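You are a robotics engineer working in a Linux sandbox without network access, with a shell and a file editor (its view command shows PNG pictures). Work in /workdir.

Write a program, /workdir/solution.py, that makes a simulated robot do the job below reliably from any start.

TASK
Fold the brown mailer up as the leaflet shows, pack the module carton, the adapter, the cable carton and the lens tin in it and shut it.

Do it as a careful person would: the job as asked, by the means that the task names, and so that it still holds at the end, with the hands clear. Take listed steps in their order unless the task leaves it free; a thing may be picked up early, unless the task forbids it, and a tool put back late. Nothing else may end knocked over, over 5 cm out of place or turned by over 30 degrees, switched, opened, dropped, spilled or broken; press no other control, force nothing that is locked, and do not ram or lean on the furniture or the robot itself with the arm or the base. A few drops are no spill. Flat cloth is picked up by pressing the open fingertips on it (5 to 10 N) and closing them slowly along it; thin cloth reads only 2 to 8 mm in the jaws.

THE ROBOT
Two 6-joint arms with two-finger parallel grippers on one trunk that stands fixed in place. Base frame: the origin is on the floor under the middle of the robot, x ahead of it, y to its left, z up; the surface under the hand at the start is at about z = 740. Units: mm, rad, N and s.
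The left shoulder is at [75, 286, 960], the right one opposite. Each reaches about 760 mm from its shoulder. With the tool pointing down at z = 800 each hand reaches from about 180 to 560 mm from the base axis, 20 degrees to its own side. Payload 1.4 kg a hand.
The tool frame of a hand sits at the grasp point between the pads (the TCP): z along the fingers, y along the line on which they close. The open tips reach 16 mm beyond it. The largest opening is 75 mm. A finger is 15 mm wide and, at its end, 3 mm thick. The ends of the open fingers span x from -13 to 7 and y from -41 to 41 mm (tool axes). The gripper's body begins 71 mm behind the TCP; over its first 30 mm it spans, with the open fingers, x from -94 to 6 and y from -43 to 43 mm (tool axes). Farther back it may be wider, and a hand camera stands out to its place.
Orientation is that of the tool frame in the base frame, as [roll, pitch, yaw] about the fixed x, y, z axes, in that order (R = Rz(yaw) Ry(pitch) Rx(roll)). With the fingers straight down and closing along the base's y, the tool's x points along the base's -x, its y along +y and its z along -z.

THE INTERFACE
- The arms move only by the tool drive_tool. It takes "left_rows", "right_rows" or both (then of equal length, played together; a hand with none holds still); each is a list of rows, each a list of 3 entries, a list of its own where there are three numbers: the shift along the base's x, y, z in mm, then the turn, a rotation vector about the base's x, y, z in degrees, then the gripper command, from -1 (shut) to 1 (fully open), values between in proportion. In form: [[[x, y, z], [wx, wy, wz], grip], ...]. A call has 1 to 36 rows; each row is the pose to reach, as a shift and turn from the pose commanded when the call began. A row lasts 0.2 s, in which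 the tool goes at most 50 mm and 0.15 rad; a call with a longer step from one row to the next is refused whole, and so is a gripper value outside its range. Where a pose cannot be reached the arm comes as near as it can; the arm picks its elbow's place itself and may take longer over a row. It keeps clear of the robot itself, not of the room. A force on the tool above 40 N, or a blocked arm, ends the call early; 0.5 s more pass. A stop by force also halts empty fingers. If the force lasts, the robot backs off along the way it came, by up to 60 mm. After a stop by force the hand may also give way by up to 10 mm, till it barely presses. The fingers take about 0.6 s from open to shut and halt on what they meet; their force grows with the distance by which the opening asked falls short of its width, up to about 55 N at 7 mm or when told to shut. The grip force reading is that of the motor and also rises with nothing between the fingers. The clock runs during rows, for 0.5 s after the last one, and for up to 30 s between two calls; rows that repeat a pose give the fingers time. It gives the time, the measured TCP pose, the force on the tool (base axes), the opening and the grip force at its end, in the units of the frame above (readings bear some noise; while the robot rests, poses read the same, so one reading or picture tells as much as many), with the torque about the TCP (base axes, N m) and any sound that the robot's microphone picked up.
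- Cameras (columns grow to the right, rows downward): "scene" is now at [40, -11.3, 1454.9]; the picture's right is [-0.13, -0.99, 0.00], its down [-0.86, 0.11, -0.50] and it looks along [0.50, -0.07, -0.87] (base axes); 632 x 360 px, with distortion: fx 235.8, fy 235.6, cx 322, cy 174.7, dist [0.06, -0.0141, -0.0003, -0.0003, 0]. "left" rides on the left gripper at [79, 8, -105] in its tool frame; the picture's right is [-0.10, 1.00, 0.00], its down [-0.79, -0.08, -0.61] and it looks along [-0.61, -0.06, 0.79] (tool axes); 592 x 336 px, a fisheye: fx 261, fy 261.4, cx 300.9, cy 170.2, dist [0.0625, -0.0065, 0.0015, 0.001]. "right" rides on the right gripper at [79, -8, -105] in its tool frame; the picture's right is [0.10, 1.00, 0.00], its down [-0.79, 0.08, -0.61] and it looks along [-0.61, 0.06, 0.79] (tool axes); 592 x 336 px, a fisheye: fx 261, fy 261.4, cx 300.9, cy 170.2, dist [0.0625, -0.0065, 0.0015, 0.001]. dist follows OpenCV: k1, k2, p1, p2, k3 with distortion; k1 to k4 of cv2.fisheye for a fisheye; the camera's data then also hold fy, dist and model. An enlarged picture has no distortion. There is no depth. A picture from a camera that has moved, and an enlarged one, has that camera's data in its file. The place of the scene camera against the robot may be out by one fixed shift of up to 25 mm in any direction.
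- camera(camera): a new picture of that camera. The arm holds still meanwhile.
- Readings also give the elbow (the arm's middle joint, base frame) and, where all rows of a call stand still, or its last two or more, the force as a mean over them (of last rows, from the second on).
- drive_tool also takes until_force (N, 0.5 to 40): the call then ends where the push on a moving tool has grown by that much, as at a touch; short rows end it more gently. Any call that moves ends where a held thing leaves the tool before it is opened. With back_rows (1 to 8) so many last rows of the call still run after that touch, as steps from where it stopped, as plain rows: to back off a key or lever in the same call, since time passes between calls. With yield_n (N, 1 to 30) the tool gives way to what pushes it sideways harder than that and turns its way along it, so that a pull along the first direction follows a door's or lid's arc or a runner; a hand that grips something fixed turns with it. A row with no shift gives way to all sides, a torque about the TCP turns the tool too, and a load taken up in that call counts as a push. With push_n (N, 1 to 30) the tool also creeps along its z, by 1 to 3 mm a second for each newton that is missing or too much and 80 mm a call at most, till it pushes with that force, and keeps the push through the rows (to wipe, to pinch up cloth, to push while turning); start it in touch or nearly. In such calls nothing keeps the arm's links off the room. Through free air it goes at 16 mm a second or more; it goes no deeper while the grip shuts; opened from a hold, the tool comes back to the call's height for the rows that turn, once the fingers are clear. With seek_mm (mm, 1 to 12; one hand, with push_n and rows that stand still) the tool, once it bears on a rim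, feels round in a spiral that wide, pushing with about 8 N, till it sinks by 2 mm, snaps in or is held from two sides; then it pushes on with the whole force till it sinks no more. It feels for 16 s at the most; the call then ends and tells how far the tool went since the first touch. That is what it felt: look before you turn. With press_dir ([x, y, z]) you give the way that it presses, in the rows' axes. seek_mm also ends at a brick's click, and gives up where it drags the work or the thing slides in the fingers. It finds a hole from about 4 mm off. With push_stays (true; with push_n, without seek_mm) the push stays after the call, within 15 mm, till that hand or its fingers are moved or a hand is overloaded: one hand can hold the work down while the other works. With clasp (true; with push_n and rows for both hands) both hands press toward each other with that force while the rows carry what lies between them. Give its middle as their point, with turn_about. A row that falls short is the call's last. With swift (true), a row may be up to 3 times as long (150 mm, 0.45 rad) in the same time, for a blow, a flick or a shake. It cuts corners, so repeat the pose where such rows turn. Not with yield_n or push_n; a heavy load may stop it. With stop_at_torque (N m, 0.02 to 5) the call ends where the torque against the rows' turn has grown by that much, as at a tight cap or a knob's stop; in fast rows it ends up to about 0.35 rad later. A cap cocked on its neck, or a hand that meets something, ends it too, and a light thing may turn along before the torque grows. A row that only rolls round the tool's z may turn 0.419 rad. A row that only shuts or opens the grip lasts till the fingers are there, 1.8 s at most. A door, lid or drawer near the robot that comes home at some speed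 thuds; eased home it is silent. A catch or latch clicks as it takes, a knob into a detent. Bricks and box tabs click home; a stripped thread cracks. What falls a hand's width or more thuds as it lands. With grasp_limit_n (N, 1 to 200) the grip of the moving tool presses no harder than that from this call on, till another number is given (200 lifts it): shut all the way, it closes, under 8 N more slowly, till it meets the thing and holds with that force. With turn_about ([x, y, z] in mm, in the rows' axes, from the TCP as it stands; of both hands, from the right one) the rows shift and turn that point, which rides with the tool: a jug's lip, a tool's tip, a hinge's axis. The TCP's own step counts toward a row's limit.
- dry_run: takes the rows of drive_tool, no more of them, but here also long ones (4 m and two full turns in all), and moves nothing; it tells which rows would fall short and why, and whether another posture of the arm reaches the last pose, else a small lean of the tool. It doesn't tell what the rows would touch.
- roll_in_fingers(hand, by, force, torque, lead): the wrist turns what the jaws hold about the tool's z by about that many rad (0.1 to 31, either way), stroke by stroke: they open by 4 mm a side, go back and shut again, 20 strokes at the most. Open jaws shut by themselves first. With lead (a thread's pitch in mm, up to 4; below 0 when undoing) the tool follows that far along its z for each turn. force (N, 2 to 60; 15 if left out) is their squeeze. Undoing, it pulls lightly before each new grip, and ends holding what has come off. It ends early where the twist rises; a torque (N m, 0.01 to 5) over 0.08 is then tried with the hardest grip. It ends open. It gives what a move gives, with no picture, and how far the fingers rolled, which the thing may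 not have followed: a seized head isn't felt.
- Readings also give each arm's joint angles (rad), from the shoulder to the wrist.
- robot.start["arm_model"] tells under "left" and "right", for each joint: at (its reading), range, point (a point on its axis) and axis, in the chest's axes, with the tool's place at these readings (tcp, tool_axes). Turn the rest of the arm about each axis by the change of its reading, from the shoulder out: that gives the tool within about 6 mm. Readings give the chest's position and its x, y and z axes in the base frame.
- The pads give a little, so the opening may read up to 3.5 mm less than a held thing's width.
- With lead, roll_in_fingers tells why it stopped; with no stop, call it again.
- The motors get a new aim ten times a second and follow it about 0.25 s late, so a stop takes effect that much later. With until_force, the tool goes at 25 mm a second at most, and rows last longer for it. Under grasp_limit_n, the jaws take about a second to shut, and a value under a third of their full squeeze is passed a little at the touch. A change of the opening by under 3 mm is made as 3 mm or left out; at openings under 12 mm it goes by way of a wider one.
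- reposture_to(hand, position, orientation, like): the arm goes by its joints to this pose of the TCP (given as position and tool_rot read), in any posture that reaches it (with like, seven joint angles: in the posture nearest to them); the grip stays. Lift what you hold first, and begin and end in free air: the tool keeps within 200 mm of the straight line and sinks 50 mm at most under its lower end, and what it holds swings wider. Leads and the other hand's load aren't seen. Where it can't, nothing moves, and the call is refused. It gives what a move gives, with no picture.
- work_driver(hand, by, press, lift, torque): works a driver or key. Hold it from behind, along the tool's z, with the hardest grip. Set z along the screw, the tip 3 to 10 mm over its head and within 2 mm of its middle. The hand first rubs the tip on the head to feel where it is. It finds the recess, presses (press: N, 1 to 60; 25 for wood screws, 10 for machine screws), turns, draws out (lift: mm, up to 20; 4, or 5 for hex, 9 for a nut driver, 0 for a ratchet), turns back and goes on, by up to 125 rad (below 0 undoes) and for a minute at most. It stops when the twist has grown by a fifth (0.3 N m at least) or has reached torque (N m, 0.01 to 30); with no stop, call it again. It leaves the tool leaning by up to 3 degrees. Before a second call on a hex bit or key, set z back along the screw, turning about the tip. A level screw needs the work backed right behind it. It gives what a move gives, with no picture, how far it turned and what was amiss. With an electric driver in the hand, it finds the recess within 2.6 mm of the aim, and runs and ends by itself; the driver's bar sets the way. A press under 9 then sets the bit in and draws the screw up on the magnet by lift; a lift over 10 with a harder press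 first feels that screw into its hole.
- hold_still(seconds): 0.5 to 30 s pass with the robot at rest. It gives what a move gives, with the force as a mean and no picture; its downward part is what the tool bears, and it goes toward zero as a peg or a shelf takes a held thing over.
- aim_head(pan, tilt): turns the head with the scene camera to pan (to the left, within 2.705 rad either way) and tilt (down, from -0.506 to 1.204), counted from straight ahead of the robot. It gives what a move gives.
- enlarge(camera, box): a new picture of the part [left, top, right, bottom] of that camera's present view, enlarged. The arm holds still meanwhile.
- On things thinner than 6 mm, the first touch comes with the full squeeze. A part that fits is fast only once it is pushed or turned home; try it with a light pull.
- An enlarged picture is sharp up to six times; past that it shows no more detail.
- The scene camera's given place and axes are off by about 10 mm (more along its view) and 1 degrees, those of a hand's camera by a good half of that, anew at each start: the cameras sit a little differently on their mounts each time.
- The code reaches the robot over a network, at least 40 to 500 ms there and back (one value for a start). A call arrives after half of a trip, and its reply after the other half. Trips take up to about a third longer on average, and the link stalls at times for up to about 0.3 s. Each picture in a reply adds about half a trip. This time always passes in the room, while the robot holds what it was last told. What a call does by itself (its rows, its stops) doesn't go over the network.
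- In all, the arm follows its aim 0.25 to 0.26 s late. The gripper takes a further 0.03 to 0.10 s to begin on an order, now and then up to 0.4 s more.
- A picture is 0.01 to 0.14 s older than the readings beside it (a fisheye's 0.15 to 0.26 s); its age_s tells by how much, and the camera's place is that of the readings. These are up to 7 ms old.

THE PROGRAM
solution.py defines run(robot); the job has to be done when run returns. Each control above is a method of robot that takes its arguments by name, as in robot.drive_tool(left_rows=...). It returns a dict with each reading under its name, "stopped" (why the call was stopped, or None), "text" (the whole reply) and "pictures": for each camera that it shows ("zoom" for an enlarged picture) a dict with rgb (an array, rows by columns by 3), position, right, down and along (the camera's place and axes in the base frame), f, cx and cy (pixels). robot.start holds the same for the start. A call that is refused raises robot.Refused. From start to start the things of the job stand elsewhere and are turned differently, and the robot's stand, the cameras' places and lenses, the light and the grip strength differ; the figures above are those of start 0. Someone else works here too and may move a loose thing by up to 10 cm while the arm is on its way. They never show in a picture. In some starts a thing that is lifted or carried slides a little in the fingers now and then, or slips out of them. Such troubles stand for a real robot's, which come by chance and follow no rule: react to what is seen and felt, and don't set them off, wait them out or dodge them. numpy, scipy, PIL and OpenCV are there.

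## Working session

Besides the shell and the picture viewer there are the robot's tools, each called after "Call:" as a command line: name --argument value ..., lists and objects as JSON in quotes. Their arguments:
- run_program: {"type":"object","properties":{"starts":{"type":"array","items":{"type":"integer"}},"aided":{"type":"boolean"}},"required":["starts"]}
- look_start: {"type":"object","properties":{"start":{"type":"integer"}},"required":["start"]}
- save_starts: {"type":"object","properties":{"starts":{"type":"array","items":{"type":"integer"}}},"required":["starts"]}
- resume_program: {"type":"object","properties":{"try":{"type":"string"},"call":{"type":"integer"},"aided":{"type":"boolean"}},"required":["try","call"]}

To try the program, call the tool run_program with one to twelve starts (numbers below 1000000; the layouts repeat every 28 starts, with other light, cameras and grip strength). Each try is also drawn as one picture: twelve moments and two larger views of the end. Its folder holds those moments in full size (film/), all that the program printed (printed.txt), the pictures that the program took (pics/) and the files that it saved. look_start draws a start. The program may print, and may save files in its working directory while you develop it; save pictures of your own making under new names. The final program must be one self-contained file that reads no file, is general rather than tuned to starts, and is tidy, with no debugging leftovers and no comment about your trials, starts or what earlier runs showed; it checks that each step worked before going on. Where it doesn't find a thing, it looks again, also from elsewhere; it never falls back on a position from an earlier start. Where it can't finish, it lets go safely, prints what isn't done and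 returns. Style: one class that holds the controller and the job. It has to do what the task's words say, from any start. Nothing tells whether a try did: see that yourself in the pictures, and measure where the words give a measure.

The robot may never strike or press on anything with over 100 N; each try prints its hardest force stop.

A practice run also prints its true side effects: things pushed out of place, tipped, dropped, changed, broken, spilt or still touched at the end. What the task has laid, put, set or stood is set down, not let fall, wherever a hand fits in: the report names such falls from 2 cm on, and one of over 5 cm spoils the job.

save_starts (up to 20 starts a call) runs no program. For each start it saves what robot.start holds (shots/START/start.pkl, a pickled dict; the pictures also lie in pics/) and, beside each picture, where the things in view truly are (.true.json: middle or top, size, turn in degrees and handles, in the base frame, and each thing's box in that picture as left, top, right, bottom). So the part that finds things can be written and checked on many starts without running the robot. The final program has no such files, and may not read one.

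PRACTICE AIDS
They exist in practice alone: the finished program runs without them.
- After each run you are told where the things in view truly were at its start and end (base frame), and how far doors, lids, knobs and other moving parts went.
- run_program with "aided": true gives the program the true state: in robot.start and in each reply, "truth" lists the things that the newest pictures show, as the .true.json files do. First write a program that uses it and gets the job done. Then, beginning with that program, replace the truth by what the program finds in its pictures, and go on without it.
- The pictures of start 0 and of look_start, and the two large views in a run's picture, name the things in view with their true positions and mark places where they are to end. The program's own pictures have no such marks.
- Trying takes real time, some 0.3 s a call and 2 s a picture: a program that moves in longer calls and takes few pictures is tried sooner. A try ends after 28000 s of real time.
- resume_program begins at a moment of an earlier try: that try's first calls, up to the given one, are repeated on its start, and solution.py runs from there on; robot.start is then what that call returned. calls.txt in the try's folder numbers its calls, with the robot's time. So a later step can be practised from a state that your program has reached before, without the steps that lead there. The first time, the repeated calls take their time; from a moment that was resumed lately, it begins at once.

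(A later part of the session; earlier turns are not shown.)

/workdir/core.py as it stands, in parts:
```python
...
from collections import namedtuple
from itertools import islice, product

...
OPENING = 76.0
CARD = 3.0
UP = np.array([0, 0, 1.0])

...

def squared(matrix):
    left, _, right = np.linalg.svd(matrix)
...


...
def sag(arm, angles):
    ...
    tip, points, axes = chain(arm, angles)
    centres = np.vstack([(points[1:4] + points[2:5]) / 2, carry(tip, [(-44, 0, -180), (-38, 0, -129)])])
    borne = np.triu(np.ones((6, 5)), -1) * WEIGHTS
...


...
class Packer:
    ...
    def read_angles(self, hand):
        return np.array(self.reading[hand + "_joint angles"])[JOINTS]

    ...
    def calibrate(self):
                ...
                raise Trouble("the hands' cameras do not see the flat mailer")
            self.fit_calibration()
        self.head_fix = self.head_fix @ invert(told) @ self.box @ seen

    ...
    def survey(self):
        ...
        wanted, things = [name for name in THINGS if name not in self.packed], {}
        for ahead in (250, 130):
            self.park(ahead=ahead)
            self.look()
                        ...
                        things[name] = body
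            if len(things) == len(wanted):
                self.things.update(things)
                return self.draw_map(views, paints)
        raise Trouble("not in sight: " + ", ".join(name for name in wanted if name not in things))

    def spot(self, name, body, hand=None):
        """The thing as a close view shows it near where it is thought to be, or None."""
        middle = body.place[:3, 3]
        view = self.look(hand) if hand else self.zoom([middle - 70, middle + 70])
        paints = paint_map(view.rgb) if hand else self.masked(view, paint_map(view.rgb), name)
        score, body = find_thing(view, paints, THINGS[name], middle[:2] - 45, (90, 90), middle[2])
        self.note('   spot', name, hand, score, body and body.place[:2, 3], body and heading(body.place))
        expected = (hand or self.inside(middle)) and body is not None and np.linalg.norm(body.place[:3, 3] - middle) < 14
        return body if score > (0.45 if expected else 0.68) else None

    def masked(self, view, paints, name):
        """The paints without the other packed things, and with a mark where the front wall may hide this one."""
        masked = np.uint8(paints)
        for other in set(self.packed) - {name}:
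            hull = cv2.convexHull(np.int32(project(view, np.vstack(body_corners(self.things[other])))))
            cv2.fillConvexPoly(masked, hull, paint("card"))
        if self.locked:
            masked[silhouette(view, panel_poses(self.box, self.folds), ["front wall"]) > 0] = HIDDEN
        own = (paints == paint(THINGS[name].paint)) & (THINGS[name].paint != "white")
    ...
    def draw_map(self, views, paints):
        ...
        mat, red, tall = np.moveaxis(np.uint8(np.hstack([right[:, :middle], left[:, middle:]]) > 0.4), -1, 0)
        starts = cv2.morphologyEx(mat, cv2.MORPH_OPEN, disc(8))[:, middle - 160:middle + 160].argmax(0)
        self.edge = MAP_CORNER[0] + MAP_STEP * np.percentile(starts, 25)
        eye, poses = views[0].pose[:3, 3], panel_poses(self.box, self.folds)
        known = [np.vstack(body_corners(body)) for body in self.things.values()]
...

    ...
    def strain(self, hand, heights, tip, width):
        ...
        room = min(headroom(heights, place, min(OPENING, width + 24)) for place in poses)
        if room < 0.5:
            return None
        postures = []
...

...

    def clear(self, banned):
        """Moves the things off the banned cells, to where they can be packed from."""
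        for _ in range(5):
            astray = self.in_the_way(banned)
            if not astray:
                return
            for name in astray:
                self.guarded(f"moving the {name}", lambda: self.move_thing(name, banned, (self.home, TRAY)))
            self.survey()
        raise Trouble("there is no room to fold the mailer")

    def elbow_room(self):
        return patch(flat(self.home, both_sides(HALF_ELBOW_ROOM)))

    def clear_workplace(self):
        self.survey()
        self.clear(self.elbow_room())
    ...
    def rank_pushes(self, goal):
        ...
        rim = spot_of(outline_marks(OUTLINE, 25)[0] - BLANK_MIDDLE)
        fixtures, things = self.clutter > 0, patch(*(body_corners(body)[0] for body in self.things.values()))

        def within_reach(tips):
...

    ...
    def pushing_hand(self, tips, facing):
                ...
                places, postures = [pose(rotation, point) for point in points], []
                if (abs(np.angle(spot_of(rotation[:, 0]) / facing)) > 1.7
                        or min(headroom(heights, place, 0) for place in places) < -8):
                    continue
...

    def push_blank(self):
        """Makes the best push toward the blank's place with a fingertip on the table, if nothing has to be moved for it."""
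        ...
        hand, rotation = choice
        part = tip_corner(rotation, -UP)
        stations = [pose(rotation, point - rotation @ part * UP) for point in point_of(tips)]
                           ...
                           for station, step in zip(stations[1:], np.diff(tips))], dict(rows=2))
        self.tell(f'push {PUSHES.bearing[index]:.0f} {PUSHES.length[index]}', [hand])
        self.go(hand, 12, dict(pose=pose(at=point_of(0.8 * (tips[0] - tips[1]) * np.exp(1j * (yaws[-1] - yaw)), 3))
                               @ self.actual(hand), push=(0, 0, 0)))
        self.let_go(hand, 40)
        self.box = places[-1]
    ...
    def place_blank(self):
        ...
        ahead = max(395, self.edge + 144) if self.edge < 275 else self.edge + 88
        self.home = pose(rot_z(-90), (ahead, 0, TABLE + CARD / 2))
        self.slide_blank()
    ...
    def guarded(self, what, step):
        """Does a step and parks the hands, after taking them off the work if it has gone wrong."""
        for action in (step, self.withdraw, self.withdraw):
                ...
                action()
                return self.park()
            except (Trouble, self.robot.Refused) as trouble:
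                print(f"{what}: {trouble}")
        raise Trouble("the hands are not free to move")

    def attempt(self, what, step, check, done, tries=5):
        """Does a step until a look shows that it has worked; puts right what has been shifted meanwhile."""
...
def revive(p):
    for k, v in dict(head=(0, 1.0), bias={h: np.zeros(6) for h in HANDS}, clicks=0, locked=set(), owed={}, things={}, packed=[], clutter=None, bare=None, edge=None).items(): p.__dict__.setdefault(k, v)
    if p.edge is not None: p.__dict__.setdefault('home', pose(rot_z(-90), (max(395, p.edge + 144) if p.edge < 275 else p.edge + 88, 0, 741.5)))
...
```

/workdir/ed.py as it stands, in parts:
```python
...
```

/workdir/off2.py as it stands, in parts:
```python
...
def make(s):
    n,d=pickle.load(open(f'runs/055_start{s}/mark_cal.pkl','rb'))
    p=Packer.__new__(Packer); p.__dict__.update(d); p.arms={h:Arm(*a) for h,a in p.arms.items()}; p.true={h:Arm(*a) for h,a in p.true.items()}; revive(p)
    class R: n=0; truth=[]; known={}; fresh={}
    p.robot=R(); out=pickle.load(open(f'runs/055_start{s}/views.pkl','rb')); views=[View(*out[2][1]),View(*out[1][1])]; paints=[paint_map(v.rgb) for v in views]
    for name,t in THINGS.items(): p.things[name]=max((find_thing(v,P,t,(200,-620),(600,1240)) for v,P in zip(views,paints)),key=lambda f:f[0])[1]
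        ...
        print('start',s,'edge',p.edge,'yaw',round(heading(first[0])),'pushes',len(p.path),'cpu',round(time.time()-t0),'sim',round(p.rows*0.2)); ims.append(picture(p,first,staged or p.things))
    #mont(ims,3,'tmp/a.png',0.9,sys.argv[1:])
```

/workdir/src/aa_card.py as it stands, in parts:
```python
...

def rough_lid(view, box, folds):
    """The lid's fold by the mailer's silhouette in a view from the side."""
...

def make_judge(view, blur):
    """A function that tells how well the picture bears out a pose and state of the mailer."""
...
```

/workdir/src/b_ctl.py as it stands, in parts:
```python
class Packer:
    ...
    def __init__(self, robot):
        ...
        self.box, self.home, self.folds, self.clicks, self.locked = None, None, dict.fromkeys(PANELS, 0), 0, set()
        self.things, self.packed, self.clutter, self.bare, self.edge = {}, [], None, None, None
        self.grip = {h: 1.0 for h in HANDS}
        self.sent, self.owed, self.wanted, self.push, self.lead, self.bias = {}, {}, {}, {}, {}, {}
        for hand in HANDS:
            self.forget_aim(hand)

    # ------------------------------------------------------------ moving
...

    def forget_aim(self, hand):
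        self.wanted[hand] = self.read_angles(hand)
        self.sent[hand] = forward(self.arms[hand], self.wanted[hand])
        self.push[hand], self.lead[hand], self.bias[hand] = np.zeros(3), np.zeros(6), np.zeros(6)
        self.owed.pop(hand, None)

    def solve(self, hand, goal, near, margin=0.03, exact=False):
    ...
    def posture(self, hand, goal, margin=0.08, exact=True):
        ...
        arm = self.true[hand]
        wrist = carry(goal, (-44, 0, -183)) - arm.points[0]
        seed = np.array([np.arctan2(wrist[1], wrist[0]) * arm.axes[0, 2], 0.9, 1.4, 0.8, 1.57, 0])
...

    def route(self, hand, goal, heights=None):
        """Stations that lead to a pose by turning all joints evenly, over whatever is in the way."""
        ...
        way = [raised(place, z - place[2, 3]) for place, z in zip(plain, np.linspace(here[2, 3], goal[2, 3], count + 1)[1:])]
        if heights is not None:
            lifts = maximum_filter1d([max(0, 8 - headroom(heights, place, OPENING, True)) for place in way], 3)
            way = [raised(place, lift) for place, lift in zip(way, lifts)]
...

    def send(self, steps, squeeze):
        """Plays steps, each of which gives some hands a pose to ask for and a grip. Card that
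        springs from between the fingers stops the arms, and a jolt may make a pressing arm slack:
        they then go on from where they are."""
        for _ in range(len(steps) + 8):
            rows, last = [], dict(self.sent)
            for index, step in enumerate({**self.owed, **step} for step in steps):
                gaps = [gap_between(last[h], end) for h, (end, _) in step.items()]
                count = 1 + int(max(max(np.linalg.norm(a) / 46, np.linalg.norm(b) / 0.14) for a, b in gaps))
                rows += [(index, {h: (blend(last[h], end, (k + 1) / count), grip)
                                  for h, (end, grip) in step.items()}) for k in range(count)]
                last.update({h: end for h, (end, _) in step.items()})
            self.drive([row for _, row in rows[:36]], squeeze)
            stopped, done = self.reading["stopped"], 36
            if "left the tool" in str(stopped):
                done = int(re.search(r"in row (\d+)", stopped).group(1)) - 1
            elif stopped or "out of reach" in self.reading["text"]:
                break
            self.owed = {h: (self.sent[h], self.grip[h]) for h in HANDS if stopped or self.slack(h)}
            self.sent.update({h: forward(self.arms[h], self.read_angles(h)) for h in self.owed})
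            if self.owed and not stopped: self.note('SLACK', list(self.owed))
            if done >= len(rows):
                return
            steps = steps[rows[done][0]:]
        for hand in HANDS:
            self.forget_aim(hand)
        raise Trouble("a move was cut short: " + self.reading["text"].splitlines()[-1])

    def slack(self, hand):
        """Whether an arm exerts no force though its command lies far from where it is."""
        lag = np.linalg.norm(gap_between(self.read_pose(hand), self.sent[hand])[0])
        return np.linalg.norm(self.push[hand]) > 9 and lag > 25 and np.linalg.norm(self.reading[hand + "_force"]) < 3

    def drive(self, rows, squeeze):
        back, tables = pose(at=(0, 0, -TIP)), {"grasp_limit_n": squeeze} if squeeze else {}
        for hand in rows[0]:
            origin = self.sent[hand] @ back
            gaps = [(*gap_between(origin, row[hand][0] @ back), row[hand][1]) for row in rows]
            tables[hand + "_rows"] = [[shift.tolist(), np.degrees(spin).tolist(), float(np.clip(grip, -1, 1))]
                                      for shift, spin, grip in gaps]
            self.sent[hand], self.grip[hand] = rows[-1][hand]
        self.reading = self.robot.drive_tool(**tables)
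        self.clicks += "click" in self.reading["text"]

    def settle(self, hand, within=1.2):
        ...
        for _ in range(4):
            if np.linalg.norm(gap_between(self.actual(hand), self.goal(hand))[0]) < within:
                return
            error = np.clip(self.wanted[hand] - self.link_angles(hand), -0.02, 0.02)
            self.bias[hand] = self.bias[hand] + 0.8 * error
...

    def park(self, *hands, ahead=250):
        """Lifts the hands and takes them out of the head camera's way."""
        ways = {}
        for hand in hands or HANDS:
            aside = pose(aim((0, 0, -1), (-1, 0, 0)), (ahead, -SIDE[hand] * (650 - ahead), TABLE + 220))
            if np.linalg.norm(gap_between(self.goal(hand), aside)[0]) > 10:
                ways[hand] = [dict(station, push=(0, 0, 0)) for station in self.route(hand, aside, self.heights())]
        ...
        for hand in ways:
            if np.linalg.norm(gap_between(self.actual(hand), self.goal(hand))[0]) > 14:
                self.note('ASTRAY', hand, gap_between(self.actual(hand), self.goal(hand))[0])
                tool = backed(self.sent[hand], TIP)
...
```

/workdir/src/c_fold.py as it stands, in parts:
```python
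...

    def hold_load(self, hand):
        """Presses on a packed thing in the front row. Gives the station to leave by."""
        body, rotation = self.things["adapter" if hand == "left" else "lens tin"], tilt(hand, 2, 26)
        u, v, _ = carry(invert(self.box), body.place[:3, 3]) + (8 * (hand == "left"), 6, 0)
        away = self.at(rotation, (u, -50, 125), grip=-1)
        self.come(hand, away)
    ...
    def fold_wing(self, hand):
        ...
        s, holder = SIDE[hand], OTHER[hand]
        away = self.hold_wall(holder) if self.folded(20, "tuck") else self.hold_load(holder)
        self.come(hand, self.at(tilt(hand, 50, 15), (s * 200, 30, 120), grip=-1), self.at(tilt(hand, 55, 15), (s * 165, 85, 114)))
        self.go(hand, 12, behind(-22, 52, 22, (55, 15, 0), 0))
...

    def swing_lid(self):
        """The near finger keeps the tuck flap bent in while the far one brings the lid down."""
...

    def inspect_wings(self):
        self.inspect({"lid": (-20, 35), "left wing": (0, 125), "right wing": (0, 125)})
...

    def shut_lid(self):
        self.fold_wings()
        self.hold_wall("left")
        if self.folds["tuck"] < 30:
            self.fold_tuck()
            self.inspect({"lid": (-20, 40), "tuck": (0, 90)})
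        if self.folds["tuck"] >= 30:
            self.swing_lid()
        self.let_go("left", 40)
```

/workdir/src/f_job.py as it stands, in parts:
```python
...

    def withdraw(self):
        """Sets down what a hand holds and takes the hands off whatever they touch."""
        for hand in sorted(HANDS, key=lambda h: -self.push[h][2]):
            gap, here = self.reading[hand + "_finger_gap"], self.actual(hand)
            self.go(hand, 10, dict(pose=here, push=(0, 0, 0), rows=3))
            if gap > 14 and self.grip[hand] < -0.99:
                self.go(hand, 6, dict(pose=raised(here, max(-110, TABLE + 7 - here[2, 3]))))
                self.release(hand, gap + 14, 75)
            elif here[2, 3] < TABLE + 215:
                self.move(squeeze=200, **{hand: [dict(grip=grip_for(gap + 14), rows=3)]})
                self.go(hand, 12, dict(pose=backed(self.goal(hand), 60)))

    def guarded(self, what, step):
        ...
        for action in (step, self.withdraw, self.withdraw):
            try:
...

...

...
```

```bash
cd /workdir; cat > e.py <<'E'
from ed import sub
# ---- wall
sub('a_head','''CARD = 3.0
''','''WRIST = (-44, 0, -183)                                     # in the hand's frame
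CARD = 3.0
''')
sub('a_head','''carry(tip, [(-44, 0, -180), (-38, 0, -129)])''','''carry(tip, [WRIST, (-38, 0, -129)])''')
sub('b_ctl','''wrist = carry(goal, (-44, 0, -183)) - arm.points[0]''','''wrist = carry(goal, WRIST) - arm.points[0]''')
sub('b_ctl','''        self.things, self.packed, self.clutter, self.bare, self.edge = {}, [], None, None, None
''','''        self.things, self.packed, self.clutter, self.bare = {}, [], None, None
        self.edge, self.wall = None, -465.0
''')
sub('b_ctl','''    def route(self, hand, goal, heights=None):''','''    def off_wall(self, tip):
        """How far a hand and its wrist keep from the wall at the table's right end, beyond a margin."""
        return min(carry(tip, hand_points(OPENING))[:, 1].min() - 12, carry(tip, WRIST)[1] - 75) - self.wall

    def route(self, hand, goal, heights=None):''')
sub('b_ctl','''        if heights is not None:
            lifts''','''        least = min(0, self.off_wall(here), self.off_wall(goal))
        way = [pose(at=(0, max(0, least - self.off_wall(place)), 0)) @ place for place in way]
        if heights is not None:
            lifts''')
sub('b_ctl','''    def park(self, *hands, ahead=250):
        """Lifts the hands and takes them out of the head camera's way."""
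        ways = {}
        for hand in hands or HANDS:
            aside = pose(aim((0, 0, -1), (-1, 0, 0)), (ahead, -SIDE[hand] * (650 - ahead), TABLE + 220))
''','''    def park(self, spread=400):
        """Lifts the hands and takes them out of the head camera's way."""
        ways = {}
        for hand in HANDS:
            y = max(-SIDE[hand] * spread, min(self.wall + 85, -375))
            aside = pose(aim(-UP, (-1, 0, 0)), (650 - abs(y), y, TABLE + 220))
''')
sub('d_pack','''        starts = cv2.morphologyEx(mat, cv2.MORPH_OPEN, disc(8))[:, middle - 160:middle + 160].argmax(0)
        self.edge = MAP_CORNER[0] + MAP_STEP * np.percentile(starts, 25)
''','''        solid = cv2.morphologyEx(mat, cv2.MORPH_OPEN, disc(8))
        first = int(np.percentile(solid[:, middle - 160:middle + 160].argmax(0), 25))
        self.edge, self.wall = MAP_CORNER + MAP_STEP * np.array([first, np.median(solid[first + 12:first + 140].argmax(1))])
''')
sub('d_pack','''        if room < 0.5:
            return None''','''        if room < 0.5 or min(map(self.off_wall, poses)) < 0:
            return None''')
sub('e_slide','''                if (abs(np.angle(spot_of(rotation[:, 0]) / facing)) > 1.7
''','''                if (abs(np.angle(spot_of(rotation[:, 0]) / facing)) > 1.7 or min(map(self.off_wall, places)) < 0
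''')
sub('e_slide','''(ahead, 0, TABLE + CARD / 2))''','''(ahead, np.clip(self.wall + 495, 0, 20), TABLE + CARD / 2))''')
# ---- survey
sub('d_pack','''        for ahead in (250, 130):
            self.park(ahead=ahead)''','''        for spread in (400, 520):
            self.park(spread)''')
sub('d_pack','''            if len(things) == len(wanted):
                self.things.update(things)
                return self.draw_map(views, paints)
        raise Trouble("not in sight: " + ", ".join(name for name in wanted if name not in things))
''','''            if len(things) == len(wanted):
                break
        self.things.update(things)
        self.things.update({name: self.seek(name) for name in wanted if name not in things})
        self.draw_map(views, paints)

    def seek(self, name):
        """Looks for a thing with the hands' cameras: beside the mailer, behind it and in it."""
        for hand in (THINGS[name].hand, OTHER[THINGS[name].hand]):
            s, found = SIDE[hand], []
            for x, y, bearing in [(330, 320, 0), (470, 330, 0), (520, 260, 60), (380, 170, 70)]:
                lookout = pose(rot_z(s * bearing) @ aim(-UP, (-1, 0, 0)), (x, -s * y, TABLE + 180))
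                self.come(hand, dict(pose=lookout, grip=1), dict(rows=2))
                view = self.look(hand)
                paints = self.masked(view, paint_map(view.rgb), name)
                found.append(find_thing(view, paints, THINGS[name], (200, -620), (600, 1240)))
                self.note('   seek', name, hand, found[-1][0], found[-1][1] and found[-1][1].place[:2, 3])
            self.park()
            score, body = max(found, key=lambda match: match[0])
            if score > 0.55:
                return body
        raise Trouble(f"the {name} is not in sight")
''')
# ---- send
sub('b_ctl','''        self.sent, self.owed, self.wanted, self.push, self.lead, self.bias = {}, {}, {}, {}, {}, {}
        for hand in HANDS:
            self.forget_aim(hand)
''','''        self.sent = {h: forward(self.arms[h], self.read_angles(h)) for h in HANDS}
        self.owed, self.wanted, self.push, self.lead, self.bias = {}, {}, {}, {}, {}
        self.forget_aims()
''')
sub('b_ctl','''    def forget_aim(self, hand):
        self.wanted[hand] = self.read_angles(hand)
        self.sent[hand] = forward(self.arms[hand], self.wanted[hand])
        self.push[hand], self.lead[hand], self.bias[hand] = np.zeros(3), np.zeros(6), np.zeros(6)
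        self.owed.pop(hand, None)
''','''    def forget_aims(self):
        """Lets the next move begin from where the hands are."""
        self.owed = {}
        for hand in HANDS:
            self.wanted[hand] = self.read_angles(hand)
            self.push[hand], self.lead[hand], self.bias[hand] = np.zeros(3), np.zeros(6), np.zeros(6)
''')
s=open('src/b_ctl.py').read(); a=s.index('    def send(self'); b=s.index('    def slack(')
s=s[:a]+'''    def send(self, steps, squeeze):
        """Plays steps, each of which gives some hands a pose to ask for and a grip. Card that
        springs from between the fingers stops the arms, a jolt may make a pressing arm slack and
        a pose may fall a little short: the arms then go on from where they are."""
        for _ in range(len(steps) + 8):
            rows, last, before = [], dict(self.sent), dict(self.sent)
            for index, step in enumerate({**self.owed, **step} for step in steps):
                count = 1 + int(max(span(last[h], end) for h, (end, _) in step.items()))
                rows += [(index, {h: (blend(last[h], end, (k + 1) / count), grip)
                                  for h, (end, grip) in step.items()}) for k in range(count)]
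                last.update({h: end for h, (end, _) in step.items()})
            self.drive([row for _, row in rows[:36]], squeeze)
            why, done = self.reading["stopped"], 36
            short = re.findall(r"(\\w+) hand out of reach.*?row (\\d+).*?short by ([\\d.]+) mm and ([\\d.]+)", self.reading["text"])
            self.owed = {h: (self.sent[h], self.grip[h]) for h in HANDS if why or self.slack(h)}
            self.sent.update({h: forward(self.arms[h], self.read_angles(h)) for h in self.owed})
            if self.owed and not why: self.note('SLACK', list(self.owed))
            if why:
                if "left the tool" not in why:
                    break
                done = int(re.search(r"in row (\\d+)", why).group(1)) - 1
            elif short:
                why, done = "a pose is out of reach", int(short[0][1])
                misses = {hand: max(float(mm) / 46, float(rad) / 0.14) for hand, _, mm, rad in short}
                self.note('SHORT', short)
                for hand, (end, self.grip[hand]) in rows[done - 1][1].items():
                    start = rows[done - 2][1][hand][0] if done > 1 else before[hand]
                    self.sent[hand] = blend(end, start, min(1, misses.get(hand, 0) / (span(start, end) + 1e-6)))
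                if max(misses.values()) > 0.75:
                    break
            if done >= len(rows):
                return
            steps = steps[rows[done][0]:]
        self.forget_aims()
        raise Trouble(f"a move was cut short: {why}")

'''+s[b:]
open('src/b_ctl.py','w').write(s)
sub('a_head','''def squared(matrix):''','''def span(start, end):
    """How many rows it takes the robot at least to move a hand from one pose to another."""
    shift, spin = gap_between(backed(start, TIP), backed(end, TIP))
    return max(np.linalg.norm(shift) / 46, np.linalg.norm(spin) / 0.14)


def squared(matrix):''')
sub('b_ctl','''        back, tables = pose(at=(0, 0, -TIP)), {"grasp_limit_n": squeeze} if squeeze else {}
        for hand in rows[0]:
            origin = self.sent[hand] @ back
            gaps = [(*gap_between(origin, row[hand][0] @ back), row[hand][1]) for row in rows]
            tables[hand + "_rows"] = [[shift.tolist(), np.degrees(spin).tolist(), float(np.clip(grip, -1, 1))]
                                      for shift, spin, grip in gaps]
            self.sent[hand], self.grip[hand] = rows[-1][hand]
        self.reading = self.robot.drive_tool(**tables)
''','''        tables = {"grasp_limit_n": squeeze} if squeeze else {}
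        for hand in rows[0]:
            origin = backed(self.sent[hand], TIP)
            gaps = [(*gap_between(origin, backed(row[hand][0], TIP)), row[hand][1]) for row in rows]
            tables[hand + "_rows"] = [[shift.tolist(), np.degrees(spin).tolist(), float(np.clip(grip, -1, 1))]
                                      for shift, spin, grip in gaps]
        self.reading = self.robot.drive_tool(**tables)
        for hand in rows[0]:
            self.sent[hand], self.grip[hand] = rows[-1][hand]
''')
sub('b_ctl','''            if np.linalg.norm(gap_between(self.actual(hand), self.goal(hand))[0]) < within:
                return
            error''','''            if self.miss(hand) < within:
                return
            if self.miss(hand) > 22:
                raise Trouble(f"the {hand} hand is held up")
            error''')
sub('b_ctl','''            if np.linalg.norm(gap_between(self.actual(hand), self.goal(hand))[0]) > 14:
''','''            if self.miss(hand) > 14:
''')
sub('b_ctl','''    def forget_aims(self):''','''    def miss(self, hand):
        return np.linalg.norm(self.actual(hand)[:3, 3] - self.goal(hand)[:3, 3])

    def forget_aims(self):''')
# ---- withdraw
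s=open('src/f_job.py').read(); a=s.index('    def withdraw('); b=s.index('    def attempt(')
s=s[:a]+'''    def withdraw(self):
        """Sets down what a hand holds and lifts the hands off whatever they touch, a pressing one last."""
        for hand in sorted(HANDS, key=lambda h: self.reading[h + "_force"][2]):
            gap, here = self.reading[hand + "_finger_gap"], self.actual(hand)
            self.go(hand, 10, dict(pose=here, push=(0, 0, 0), rows=4))
            if gap > 14 and self.grip[hand] < -0.99:
                self.go(hand, 6, dict(pose=raised(here, max(-110, TABLE + 7 - here[2, 3]))))
            if grip_for(gap - 0.8) > self.grip[hand]:
                self.move(squeeze=200, **{hand: [dict(grip=grip_for(gap + 14), rows=4)]})
            if here[2, 3] < TABLE + 215:
                above = raised(self.goal(hand), 75)
                upright = here[2, 2] < -0.45 and self.reaches(hand, above)
                self.go(hand, 12, dict(pose=above if upright else backed(self.goal(hand), 60)))

    def guarded(self, what, step):
        """Does a step and parks the hands, after taking them off the work if it has gone wrong.
        Tells whether the hands have got free."""
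        for action in (step, self.withdraw, self.withdraw, self.park):
            try:
                action()
                self.park()
                return True
            except (Trouble, self.robot.Refused) as trouble:
                print(f"{what}: {trouble}")
        return False

'''+s[b:]
s=s.replace('''                return self.guarded("letting go", self.withdraw)
''','''                self.guarded("letting go", self.withdraw)
                return
''')
open('src/f_job.py','w').write(s)
# ---- wings and lid
sub('c_fold','''    def hold_load(self, hand):
        """Presses on a packed thing in the front row. Gives the station to leave by."""
        body, rotation = self.things["adapter" if hand == "left" else "lens tin"], tilt(hand, 2, 26)
        u, v, _ = carry(invert(self.box), body.place[:3, 3]) + (8 * (hand == "left"), 6, 0)
''','''    def hold_load(self, hand):
        """Presses on a packed thing in the front row. Gives the station to leave by."""
        body, rotation = self.things["adapter" if hand == "left" else "lens tin"], tilt(hand, 9, 26)
        u, v, _ = carry(invert(self.box), body.place[:3, 3]) + (0, 6, 0)
''')
sub('c_fold','''        away = self.hold_wall(holder) if self.folded(20, "tuck") else self.hold_load(holder)
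''','''        away = self.hold_wall(holder) if self.folded(45, f"{holder} wing") else self.hold_load(holder)
''')
s=open('src/c_fold.py').read(); a=s.index('    def swing_lid('); b=s.index('    def inspect_wings(')
s=s[:a]+'''    def on_lid_top(self, lid, slope, gap, back=0.0, down=0.0):
        """A station with the right hand's far finger on the lid and its near one before the tuck flap."""
        rotation, grip = tilt("right", 0, slope, 90), grip_for(gap)
        return self.at(rotation, on_lid(lid, 0, -46, 1.5)[0] + (10, 0, 0), pad_tip(rotation, grip, (0, 1, 0)),
                       (0, back, -down), grip=grip, rows=4)

    def lid_felt(self):
        far = pad_tip(tilt("right", 0, 0, 90), self.grip["right"], (0, 1, 0))
        return self.fold_felt("right", Crease(np.array([0, 57.5, 58.2]), UP, (0, -1, 0)), far)

    def swing_lid(self):
        """The near finger keeps the tuck flap bent in while the far one brings the lid down,
        till the flap is behind the front wall."""
        def on_tuck(lid, tuck, distance, slope, gap, onward=0.0, along_push=0.0, outside=1.5):
            point, along, normal = on_lid(lid, tuck, distance, outside)
            rotation, grip = tilt("right", 0, slope, 90), grip_for(gap)
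            part = pad_tip(rotation, grip, (0, -1, 0)) * (1 + 3 / gap * (lid + tuck < 90 + slope))
            return self.at(rotation, point + (10, 0, 0), part, onward * normal + along_push * along, grip=grip)

        def bear(degrees, slope, gap, back, down):
            borne = np.clip((degrees - lid - 8) / 28, 0, 1)
            self.go("right", 5, self.on_lid_top(degrees, slope, gap, back + 1.5 * (1 - borne), down * borne))

        lid, tuck = self.folds["lid"], self.folds["tuck"]
        slope = np.interp(lid, (7, 40), (25, 15))
        self.come("right", on_tuck(lid, tuck, 60, slope + 5, 66, outside=45))
        self.go("right", 15, on_tuck(lid, tuck, 41, slope, 66, outside=12))
        self.settle("right", 1.5)
        self.go("right", 7, on_tuck(lid, tuck, 41, slope, 66, 0.3))
        for station in [(12, 65, 41, 22, 66, 1.8, -0.3), (25, 80, 41, 20, 66, 2.6, -0.3), (40, 88, 41, 15, 62, 2.7)]:
            if station[0] > lid or station[0] == 40:
                self.go("right", 7, on_tuck(max(min(lid, 48), station[0]), *station[1:]))
        self.tell('near', ['right'])
        for station in [(48, 7, 53, 2, 1.5), (55, 14, 50, 1.5, 2.5), (62, 21, 47, 1.5, 3.5), (68, 21, 47, 1.2, 4.5)]:
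            bear(*station)
            if self.lid_felt() < station[0] - 14:
                raise Trouble("the lid catches")
            self.settle("right", 2.5)
            self.tell(f'both {self.lid_felt():.0f}', ['right'])
        for force in (5, 6.5, 8):
            if self.lid_felt() < 69:
                bear(72, 17, 47, 0.8, force)
        self.tell(f'entered {self.lid_felt():.0f}', ['right'])
        if self.lid_felt() < 67:
            raise Trouble("the lid catches")

    def press_lid(self):
        """Lifts the near finger over the front wall and presses the lid home with the far one."""
        self.go("right", 5, self.on_lid_top(73, 3, 52, 0, 5))
        self.tell(f'raised {self.lid_felt():.0f}', ['right'])
        self.go("right", 5, self.on_lid_top(80, -4, 56, -0.5, 6), self.on_lid_top(90, -8, 56, 0, 9))
        self.wait(5)
        self.tell(f'pressed {self.lid_felt():.0f}', ['right'])
        self.folds.update(lid=min(90, self.lid_felt()), tuck=90)
        self.let_go("right", 60)

    def inspect_lid(self):
        """From above a half open lid looks like a shut one, so a hand looks from the side as well."""
        self.inspect({"lid": (-20, 95), "tuck": (0, 110)})
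        if not self.folded(30, "lid"):
            return self.inspect_wings()
        self.come("right", self.at(tilt("right", 42, 10), (250, -45, 130), grip=1), dict(rows=2))
        self.folds.update(lid_from_aside(self.look("right"), self.box, self.folds))
        self.note('side view', self.folds["lid"], self.folds["tuck"])
        self.park()

'''+s[b:]
s=s[:s.index('    def shut_lid(')]+'''    def shut_lid(self):
        self.fold_wings()
        self.hold_wall("left")
        if not self.folded(30, "tuck"):
            self.fold_tuck()
            self.inspect({"lid": (-20, 40), "tuck": (0, 90)})
        if not self.folded(30, "tuck"):
            raise Trouble("the tuck flap has sprung back")
        if self.folded(60, "lid") and self.folded(80, "tuck"):
            self.come("right", self.on_lid_top(40, 3, 52))
        else:
            self.swing_lid()
        self.press_lid()
        self.let_go("left", 40)
'''
open('src/c_fold.py','w').write(s)
s=open('src/aa_card.py').read(); a=s.index('def rough_lid('); b=s.index('def make_judge(')
s=s[:a]+'''def lid_from_aside(view, box, folds):
    """The folds of the lid and its tuck flap, by the mailer's silhouette in a view from the side."""
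    paints = paint_map(view.rgb)
    brown = cv2.morphologyEx(np.float32(paints == paint("card")), cv2.MORPH_OPEN, np.ones((5, 5)))
    layer = np.float32(brown + 0.3 * (paints == DARK) - 0.4)
    return max(({"lid": lid, "tuck": tuck} for lid in range(90, 14, -3) for tuck in (100, 50)),
               key=lambda trial: silhouette_sum(view, panel_poses(box, {**folds, **trial}), layer))


'''+s[b:]
open('src/aa_card.py','w').write(s)
sub('f_job','''self.inspect_lid, lambda: self.folded(85, "lid"))''','''self.inspect_lid, lambda: self.folded(85, "lid", "tuck"))''')
sub('dev',"clutter=None, bare=None, edge=None)","clutter=None, bare=None, edge=None, wall=-485.0)")
E
python3 e.py && python3 build.py && python3 - <<'E'
from sv import *
print([(lt,kt,*lid_from_aside(v,box,folds).values()) for name,k,v,box,folds,lt,kt in data()])
E
```

```text
[(-99.0, -99.0, 54, 50), (53.0, 51.0, 54, 50), (53.0, 51.0, 54, 50), (53.0, 51.0, 54, 50), (53.0, 51.0, 54, 50), (-99.0, -99.0, 54, 50), (92.0, 88.0, 90, 100), (92.0, 88.0, 90, 100), (92.0, 88.0, 90, 100), (92.0, 88.0, 90, 100), (92.0, 88.0, 90, 100), (91.0, 88.0, 90, 100), (19.0, 54.0, 24, 50), (92.0, 88.0, 90, 100), (92.0, 88.0, 90, 100), (92.0, 88.0, 90, 100), (91.0, 88.0, 90, 100), (91.0, 88.0, 90, 100), (91.0, 88.0, 90, 100), (74.0, 101.0, 78, 100), (91.0, 88.0, 90, 100), (91.0, 88.0, 90, 100), (91.0, 88.0, 90, 100), (66.0, 102.0, 66, 100), (66.0, 102.0, 66, 100), (65.0, 102.0, 66, 100), (64.0, 102.0, 63, 100), (92.0, 88.0, 90, 100), (71.0, 102.0, 72, 100), (91.0, 88.0, 90, 100)]
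```

```bash
cd /workdir; cat > e.py <<'E'
from ed import sub
sub('f_job','''        """Does a step and parks the hands, after taking them off the work if it has gone wrong.
        Tells whether the hands have got free."""''','''        """Does a step and parks the hands, after taking them off the work if it has gone wrong."""''')
sub('f_job','''                self.park()
                return True
''','''                return self.park()
''')
sub('f_job','''        return False

''','''        raise Trouble("the hands are not free to move")

''')
sub('f_job','''                self.guarded("letting go", self.withdraw)
''','''                with suppress(Trouble):
                    self.guarded("letting go", self.withdraw)
''')
sub('a_head','''from itertools''','''from contextlib import suppress
from itertools''')
sub('e_slide','''        fixtures, things = self.clutter > 0, patch(*(body_corners(body)[0] for body in self.things.values()))
''','''        things = patch(*(body_corners(body)[0] for body in self.things.values()))
        fixtures = (self.clutter > 0) | (things > 0) & ~patch([(x, y) for x, y in ASIDE]).astype(bool)
''')
s=open('src/e_slide.py').read(); a=s.index('    def push_blank('); b=s.index('        part = tip_corner(rotation, -UP)')
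s=s[:a]+'''    def choose_push(self):
        """The best push for which there is a hand and room, or room can be made: the blank's places and
        the fingertip's along it, the hand with its rotation, and the cells that have to be free."""
        (middle, yaw), stuck, tries = blank_state(self.box), set(), 0
        courses = pushed(middle, yaw, slice(None))
        for index in self.rank_pushes(self.home):
            middles, yaws, tips = (stages[index] for stages in courses)
            places = [blank_at(*state) for state in zip(middles, yaws)]
            swept = widened(patch(*(flat(place, OUTLINE) for place in places)), 5)
            astray = self.in_the_way(swept)
            if stuck.intersection(astray):
                continue
            tries += 1
            if tries > 60:
                break
            tips = np.r_[middle + np.exp(1j * yaw) * PUSHES.landing[index], tips]
            choice = self.pushing_hand(tips, (tips[1] - tips[0]) * np.exp(1j * (yaws[3] - yaw)))
            if choice is not None:
                banned = np.maximum(widened(swept, 25), self.elbow_room())
                stuck.update(name for name in astray if not self.plan_move(name, self.things[name], banned, (self.home, TRAY)))
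                if not stuck.intersection(astray):
                    return places, tips, *choice, astray, banned
        raise Trouble("the flat mailer is out of reach")

    def push_blank(self):
        """Makes a push toward the blank's place with a fingertip on the table, or makes room for it."""
        places, tips, hand, rotation, astray, banned = self.choose_push()
        if astray:
            return self.move_off(astray, banned)
'''+s[b:]
s=s.replace('''        self.tell(f'push {PUSHES.bearing[index]:.0f} {PUSHES.length[index]}', [hand])
        self.go(hand, 12, dict(pose=pose(at=point_of(0.8 * (tips[0] - tips[1]) * np.exp(1j * (yaws[-1] - yaw)), 3))
                               @ self.actual(hand), push=(0, 0, 0)))
''','''        self.tell(f'push {abs(tips[-1] - tips[1]):.0f}', [hand])
        back = places[-1][:3, :3] @ places[0][:3, :3].T @ point_of(0.8 * (tips[0] - tips[1]), 3)
        self.go(hand, 12, dict(pose=pose(at=back) @ self.actual(hand), push=(0, 0, 0)))
''')
s=s.replace('''        fixtures = (self.clutter > 0) | (things > 0) & ~patch([(x, y) for x, y in ASIDE]).astype(bool)
''','''        fixtures = self.clutter + things * (1 - patch([(0, -300), (0, 300), (900, 300), (900, -300)]))
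''')
open('src/e_slide.py','w').write(s)
sub('d_pack','''    def clear(self, banned):
        """Moves the things off the banned cells, to where they can be packed from."""
        for _ in range(5):
            astray = self.in_the_way(banned)
            if not astray:
                return
            for name in astray:
                self.guarded(f"moving the {name}", lambda: self.move_thing(name, banned, (self.home, TRAY)))
            self.survey()
        raise Trouble("there is no room to fold the mailer")
''','''    def move_off(self, names, banned):
        """Moves things off the banned cells, to where they can be packed from."""
        for name in names:
            self.guarded(f"moving the {name}", lambda: self.move_thing(name, banned, (self.home, TRAY)))
        self.survey()
''')
sub('d_pack','''        self.survey()
        self.clear(self.elbow_room())
''','''        self.survey()
        for _ in range(6):
            astray = self.in_the_way(self.elbow_room())
            if not astray:
                return
            self.move_off(astray, self.elbow_room())
        raise Trouble("there is no room to fold the mailer")
''')
E
python3 e.py && python3 build.py; cat > off3.py <<'E'
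"""offline: staging / sliding / packing plans on the first survey of any whole run"""
from vz import *
import core,sys,glob,re,os,g3
RUN={**{s:66 for s in (1,4,5,7,13,24)},**{s:72 for s in (0,2,3,6,8,9,10,11,12,14)},15:55,21:55}
if os.path.exists('where.json'): RUN.update({int(k):v for k,v in json.load(open('where.json')).items()})
def first_views(s):
    if RUN[s]==55:
        out=pickle.load(open(f'runs/055_start{s}/views.pkl','rb')); return [View(*out[2][1]),View(*out[1][1])],pickle.load(open(f'runs/055_start{s}/mark_cal.pkl','rb'))[1]['box']
    d=f'runs/{RUN[s]:03d}_start{s}'; log=pickle.load(open(d+'/log.pkl','rb')); z=[e for e in log if e[1]=='enlarge']; pics=sorted(glob.glob(d+'/pics/*_zoom.png'))
    line=[l for l in open(d+'/notes.txt') if 'calibration' in l][1]; n=int(re.match(r'\[(\d+)',line).group(1)); x,y,yaw=map(float,re.search(r'\[([-\d.]+), ([-\d.]+)\] ([-\d.]+)$',line.strip()).groups())
    box=pose(rot_z(yaw),(x,y,741.5)); k=[i for i,e in enumerate(z) if e[0]>n][0]
    v=load(pics[k-1],np.eye(4)); cam=locate_camera(v,box)
    fix=invert(v.pose)@cam[0] if cam else np.eye(4)
    return [load(pics[k+i],fix) for i in (0,1)],box
def make(s,seed=0):
    st=pickle.load(open(f'shots/{s}/start.pkl','rb'))
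    class R: n=0; truth=[]; known={}; fresh={}; start=st; Refused=ZeroDivisionError
    p=Packer(R()); p.reading=dict(st)
    if not os.path.exists(f'tmp/first{s}.pkl'):
        views,p.box=first_views(s); paints=[paint_map(v.rgb) for v in views]
        for name,t in THINGS.items(): p.things[name]=max((find_thing(v,P,t,(200,-620),(600,1240)) for v,P in zip(views,paints)),key=lambda f:f[0])[1]
        pickle.dump(([tuple(v) for v in views],p.box,{k:tuple(b) for k,b in p.things.items()}),open(f'tmp/first{s}.pkl','wb'))
    views,p.box,things=pickle.load(open(f'tmp/first{s}.pkl','rb')); views=[View(*v) for v in views]; p.things={k:Body(*b) for k,b in things.items()}
    p.draw_map(views,[paint_map(v.rgb) for v in views]); p.rows=0; p.near=999; p.moves=[]
    def send(steps,squeeze):
        p.rows+=len(steps)+3
        for h in steps[0]:
            p.sent[h],p.grip[h]=steps[-1][h]; q=np.zeros(7); q[JOINTS]=p.wanted[h]; p.reading[h+'_joint angles']=q
            if p.moves or p.path: p.near=min(p.near,min(p.off_wall(st[h][0]) for st in steps))
    p.send=send; p.survey=p.park; p.spot=lambda n,b,h=None:b; p.holds=lambda *a:True; p.tell=lambda *a,**k:None; p.settle=lambda *a:None; p.miss=lambda h:0
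    rng=np.random.default_rng(s+100*seed); p.was=p.box
    def inspect(loose):
        if p.was is p.box: return
        a,b=blank_state(p.was),blank_state(p.box); d=b[0]-a[0]; t=np.radians(wrap(np.degrees(b[1]-a[1]))); m=np.hypot(abs(d),140*t); k=rng.uniform(0.6,1)
        n=rng.normal(size=3)*(0.08*m+1.5); p.box=p.was=blank_at(a[0]+k*d+n[0]+1j*n[1],a[1]+k*t+n[2]/140); p.path.append(p.box)
    p.inspect=inspect; p.path=[]; p.calibrate=lambda:None; p.mark=lambda *a:None; p.withdraw=lambda:None
    p.note=lambda *a:p.moves.append(a[1][0]+str(a[3].astype(int).tolist())) if a[0]=='move' else None
    return p
def case(a):
    from off2 import picture
    s,seed=a; p=make(s,seed); first=(p.box,dict(p.things)); t0=time.time(); r=''
    try: p.place_blank(); p.box=p.home; p.folds=dict(TRAY); r='nopack:'+str([n for n,b in p.things.items() if p.packing_grasp(n,b,p.heights(n)) is None])
    except Trouble as e: r='TROUBLE '+str(e)
    im=picture(p,first,p.things); im[:,im.shape[1]-1-cells((0,p.wall))[1]]=255
    return f"{s} edge {p.edge:.0f} wall {p.wall:.0f} yaw {heading(first[0]):.0f} pushes {len(p.path)} cpu {time.time()-t0:.0f} near {p.near:.0f} {' '.join(p.moves).replace(', ',',')} {r.replace('nopack:[]','')}",im
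if __name__=='__main__':
    from multiprocessing import Pool
    seed=int(os.environ.get('SEED',0)); S=list(map(int,sys.argv[1:])) or sorted(RUN)
    out=Pool(2).map(case,[(s,seed) for s in S],1); print('\n'.join(o[0] for o in out)); mont([o[1] for o in out],4,'tmp/a.png',0.75,S)
E
time python3 off3.py
```

```text
0 edge 282 wall -528 yaw 104 pushes 8 cpu 8 near 46 c[490,-355] nopack:['adapter']
1 edge 330 wall -635 yaw 58 pushes 9 cpu 12 near 139 m[520,320] c[520,-400] a[430,320] 
2 edge 228 wall -480 yaw -93 pushes 3 cpu 3 near 547 m[430,350] 
3 edge 330 wall -475 yaw 124 pushes 11 cpu 11 near -2 c[475,-385] l[400,-340] nopack:['module carton']
4 edge 338 wall -528 yaw -95 pushes 2 cpu 2 near 52 a[475,335] 
5 edge 262 wall -532 yaw 162 pushes 8 cpu 8 near 36 a[430,335] c[415,-400] 
6 edge 328 wall -596 yaw -90 pushes 4 cpu 5 near 118 m[445,320] a[535,320] nopack:['cable carton']
7 edge 318 wall -645 yaw -82 pushes 3 cpu 4 near 170 m[580,245] a[490,290] nopack:['cable carton']
8 edge 278 wall -572 yaw -65 pushes 3 cpu 4 near 94 c[430,-370] a[565,230] 
9 edge 338 wall -480 yaw -103 pushes 2 cpu 2 near 549  nopack:['adapter']
10 edge 232 wall -650 yaw -92 pushes 3 cpu 4 near 174 m[565,305] a[430,290] 
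11 edge 325 wall -580 yaw -66 pushes 3 cpu 5 near 104 m[520,335] l[490,-325] 
12 edge 265 wall -580 yaw -28 pushes 3 cpu 4 near 104 m[430,320] nopack:['adapter']
13 edge 318 wall -485 yaw 37 pushes 9 cpu 9 near 8 c[520,-340] l[430,-340] nopack:['module carton', 'adapter']
14 edge 272 wall -475 yaw -74 pushes 2 cpu 4 near 9 c[520,-310] m[520,350] a[415,395] l[430,-340] 
15 edge 280 wall -472 yaw -70 pushes 7 cpu 8 near 9 c[430,-310] l[535,-295] nopack:['adapter']
21 edge 270 wall -650 yaw -108 pushes 2 cpu 4 near 175 m[580,305] a[610,215] 
24 edge 225 wall -478 yaw -35 pushes 5 cpu 5 near -3 m[445,365] c[490,-310] l[430,-385] 
real	1m11.979s
user	2m8.598s
sys	0m3.646s
```

```bash
cd /workdir; python3 - <<'E'
s=open('off3.py').read()
s=s.replace("""r='nopack:'+str([n for n,b in p.things.items() if p.packing_grasp(n,b,p.heights(n)) is None])
""","""p.locked=set(HANDS); p.moves.append('|'); p.staged=dict(p.things); r=packall(p)
""").replace("im=picture(p,first,p.things)","im=picture(p,first,getattr(p,'staged',p.things))").replace("def case(a):","""def packall(p):
    r=''
    for n in THINGS:
        for k in range(3):
            p.guarded(n,lambda:p.pack(n))
            if p.stowed(p.things[n]): p.packed.append(n); break
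        else: r+=' NOPACK '+n
    return r
def case(a):""")
open('off3.py','w').write(s)
E
SEED=1 python3 off3.py;  SEED=2 python3 off3.py 0 1 3 5 13 14 15 24
```

```text
0 edge 282 wall -528 yaw 104 pushes 7 cpu 8 near 47 c[490,-355] | a[520,275] 
1 edge 330 wall -635 yaw 58 pushes 8 cpu 18 near 141 m[625,320] a[670,230] a[475,320] | c[520,-280] 
2 edge 228 wall -480 yaw -93 pushes 4 cpu 4 near 7 m[430,350] | 
3 edge 330 wall -475 yaw 124 pushes 10 cpu 10 near 5 c[520,-325] l[430,-370] | m[505,455] 
4 edge 338 wall -528 yaw -95 pushes 2 cpu 3 near 37 a[475,335] | 
5 edge 262 wall -532 yaw 162 pushes 7 cpu 8 near 36 a[430,335] c[415,-400] | 
6 edge 328 wall -596 yaw -90 pushes 2 cpu 5 near 36 m[445,320] a[535,320] | c[505,-445] 
7 edge 318 wall -645 yaw -82 pushes 7 cpu 9 near 113 m[580,245] a[490,290] | c[520,-385] 
8 edge 278 wall -572 yaw -65 pushes 2 cpu 4 near 79 c[430,-370] a[565,230] | 
9 edge 338 wall -480 yaw -103 pushes 3 cpu 4 near 10 | a[520,320] 
10 edge 232 wall -650 yaw -92 pushes 5 cpu 7 near 170 m[565,305] a[580,215] | 
11 edge 325 wall -580 yaw -66 pushes 3 cpu 6 near 34 m[520,335] l[490,-325] | 
12 edge 265 wall -580 yaw -28 pushes 4 cpu 7 near 89 m[430,320] | a[520,305] 
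13 edge 318 wall -485 yaw 37 pushes 6 cpu 10 near -1 c[520,-340] l[430,-340] | m[520,365] a[520,320] 
14 edge 272 wall -475 yaw -74 pushes 3 cpu 5 near 9 c[520,-310] m[520,350] a[415,395] l[430,-340] | 
15 edge 280 wall -472 yaw -70 pushes 14 cpu 13 near 9 c[430,-310] l[535,-295] | a[520,350] 
21 edge 270 wall -650 yaw -108 pushes 3 cpu 5 near 116 m[580,305] a[610,215] | 
24 edge 225 wall -478 yaw -35 pushes 4 cpu 7 near -3 m[445,365] c[490,-310] l[430,-385] | 
0 edge 282 wall -528 yaw 104 pushes 10 cpu 12 near 35 c[490,-355] | a[520,275] 
1 edge 330 wall -635 yaw 58 pushes 9 cpu 13 near 139 c[520,-400] a[535,320] m[445,320] | 
3 edge 330 wall -475 yaw 124 pushes 9 cpu 11 near -4 c[580,-385] l[430,-385] | m[505,455] 
5 edge 262 wall -532 yaw 162 pushes 5 cpu 7 near 36 a[430,335] c[415,-400] | 
13 edge 318 wall -485 yaw 37 pushes 7 cpu 11 near -1 c[520,-340] l[430,-340] | m[520,365] a[520,320] 
14 edge 272 wall -475 yaw -74 pushes 4 cpu 6 near 9 c[520,-310] m[520,350] a[415,395] l[430,-340] | 
15 edge 280 wall -472 yaw -70 pushes 3 cpu 6 near 9 c[430,-310] l[535,-295] | a[520,350] 
24 edge 225 wall -478 yaw -35 pushes 4 cpu 6 near -3 m[445,365] c[490,-310] l[430,-385] | 
```

View /workdir/tmp/a.png

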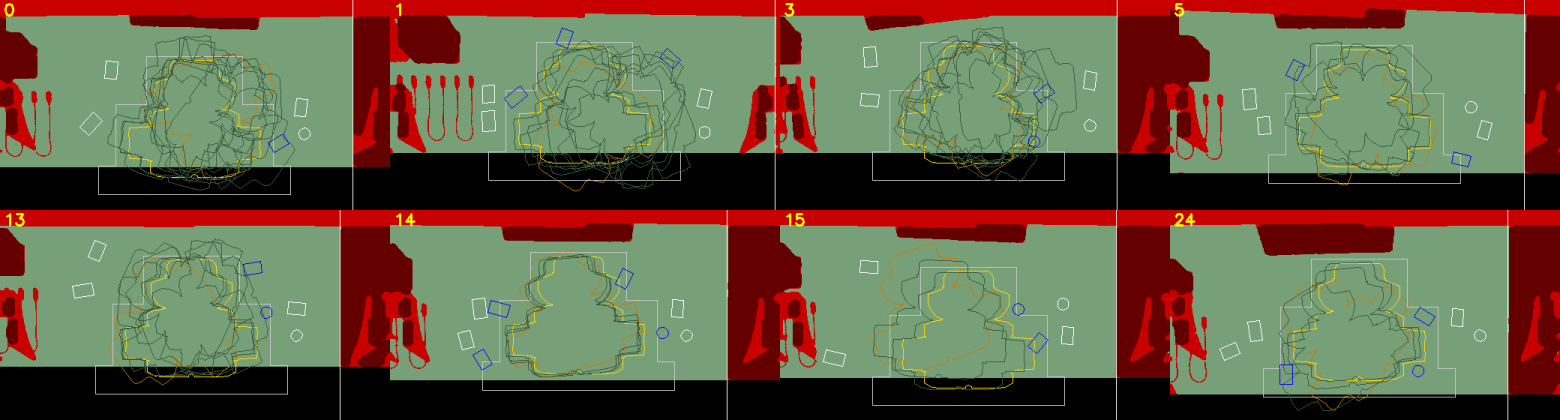

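```bash
cd /workdir; cat > x.py <<'E'
def experiment(p):
    if len(p.locked)<2: p.fold_tray()
    else: p.close_mailer(); p.wait(10); p.snap(); p.tell('end', [])
E
python3 - <<'E'
from ed import sub
sub('dev',"('sound', 'click', 'thud', 'heard', 'crack')","('sound', 'click', 'thud', 'heard', 'crack', 'leant')")
E
python3 build.py x.py 72:6,9,11,12,2:packing_the_lens_tin 72:8:rolling_the_left_wall
```

```text
resume 072_start6 call 429
resume 072_start9 call 418
resume 072_start11 call 415
resume 072_start12 call 450
resume 072_start2 call 411
resume 072_start8 call 245
```

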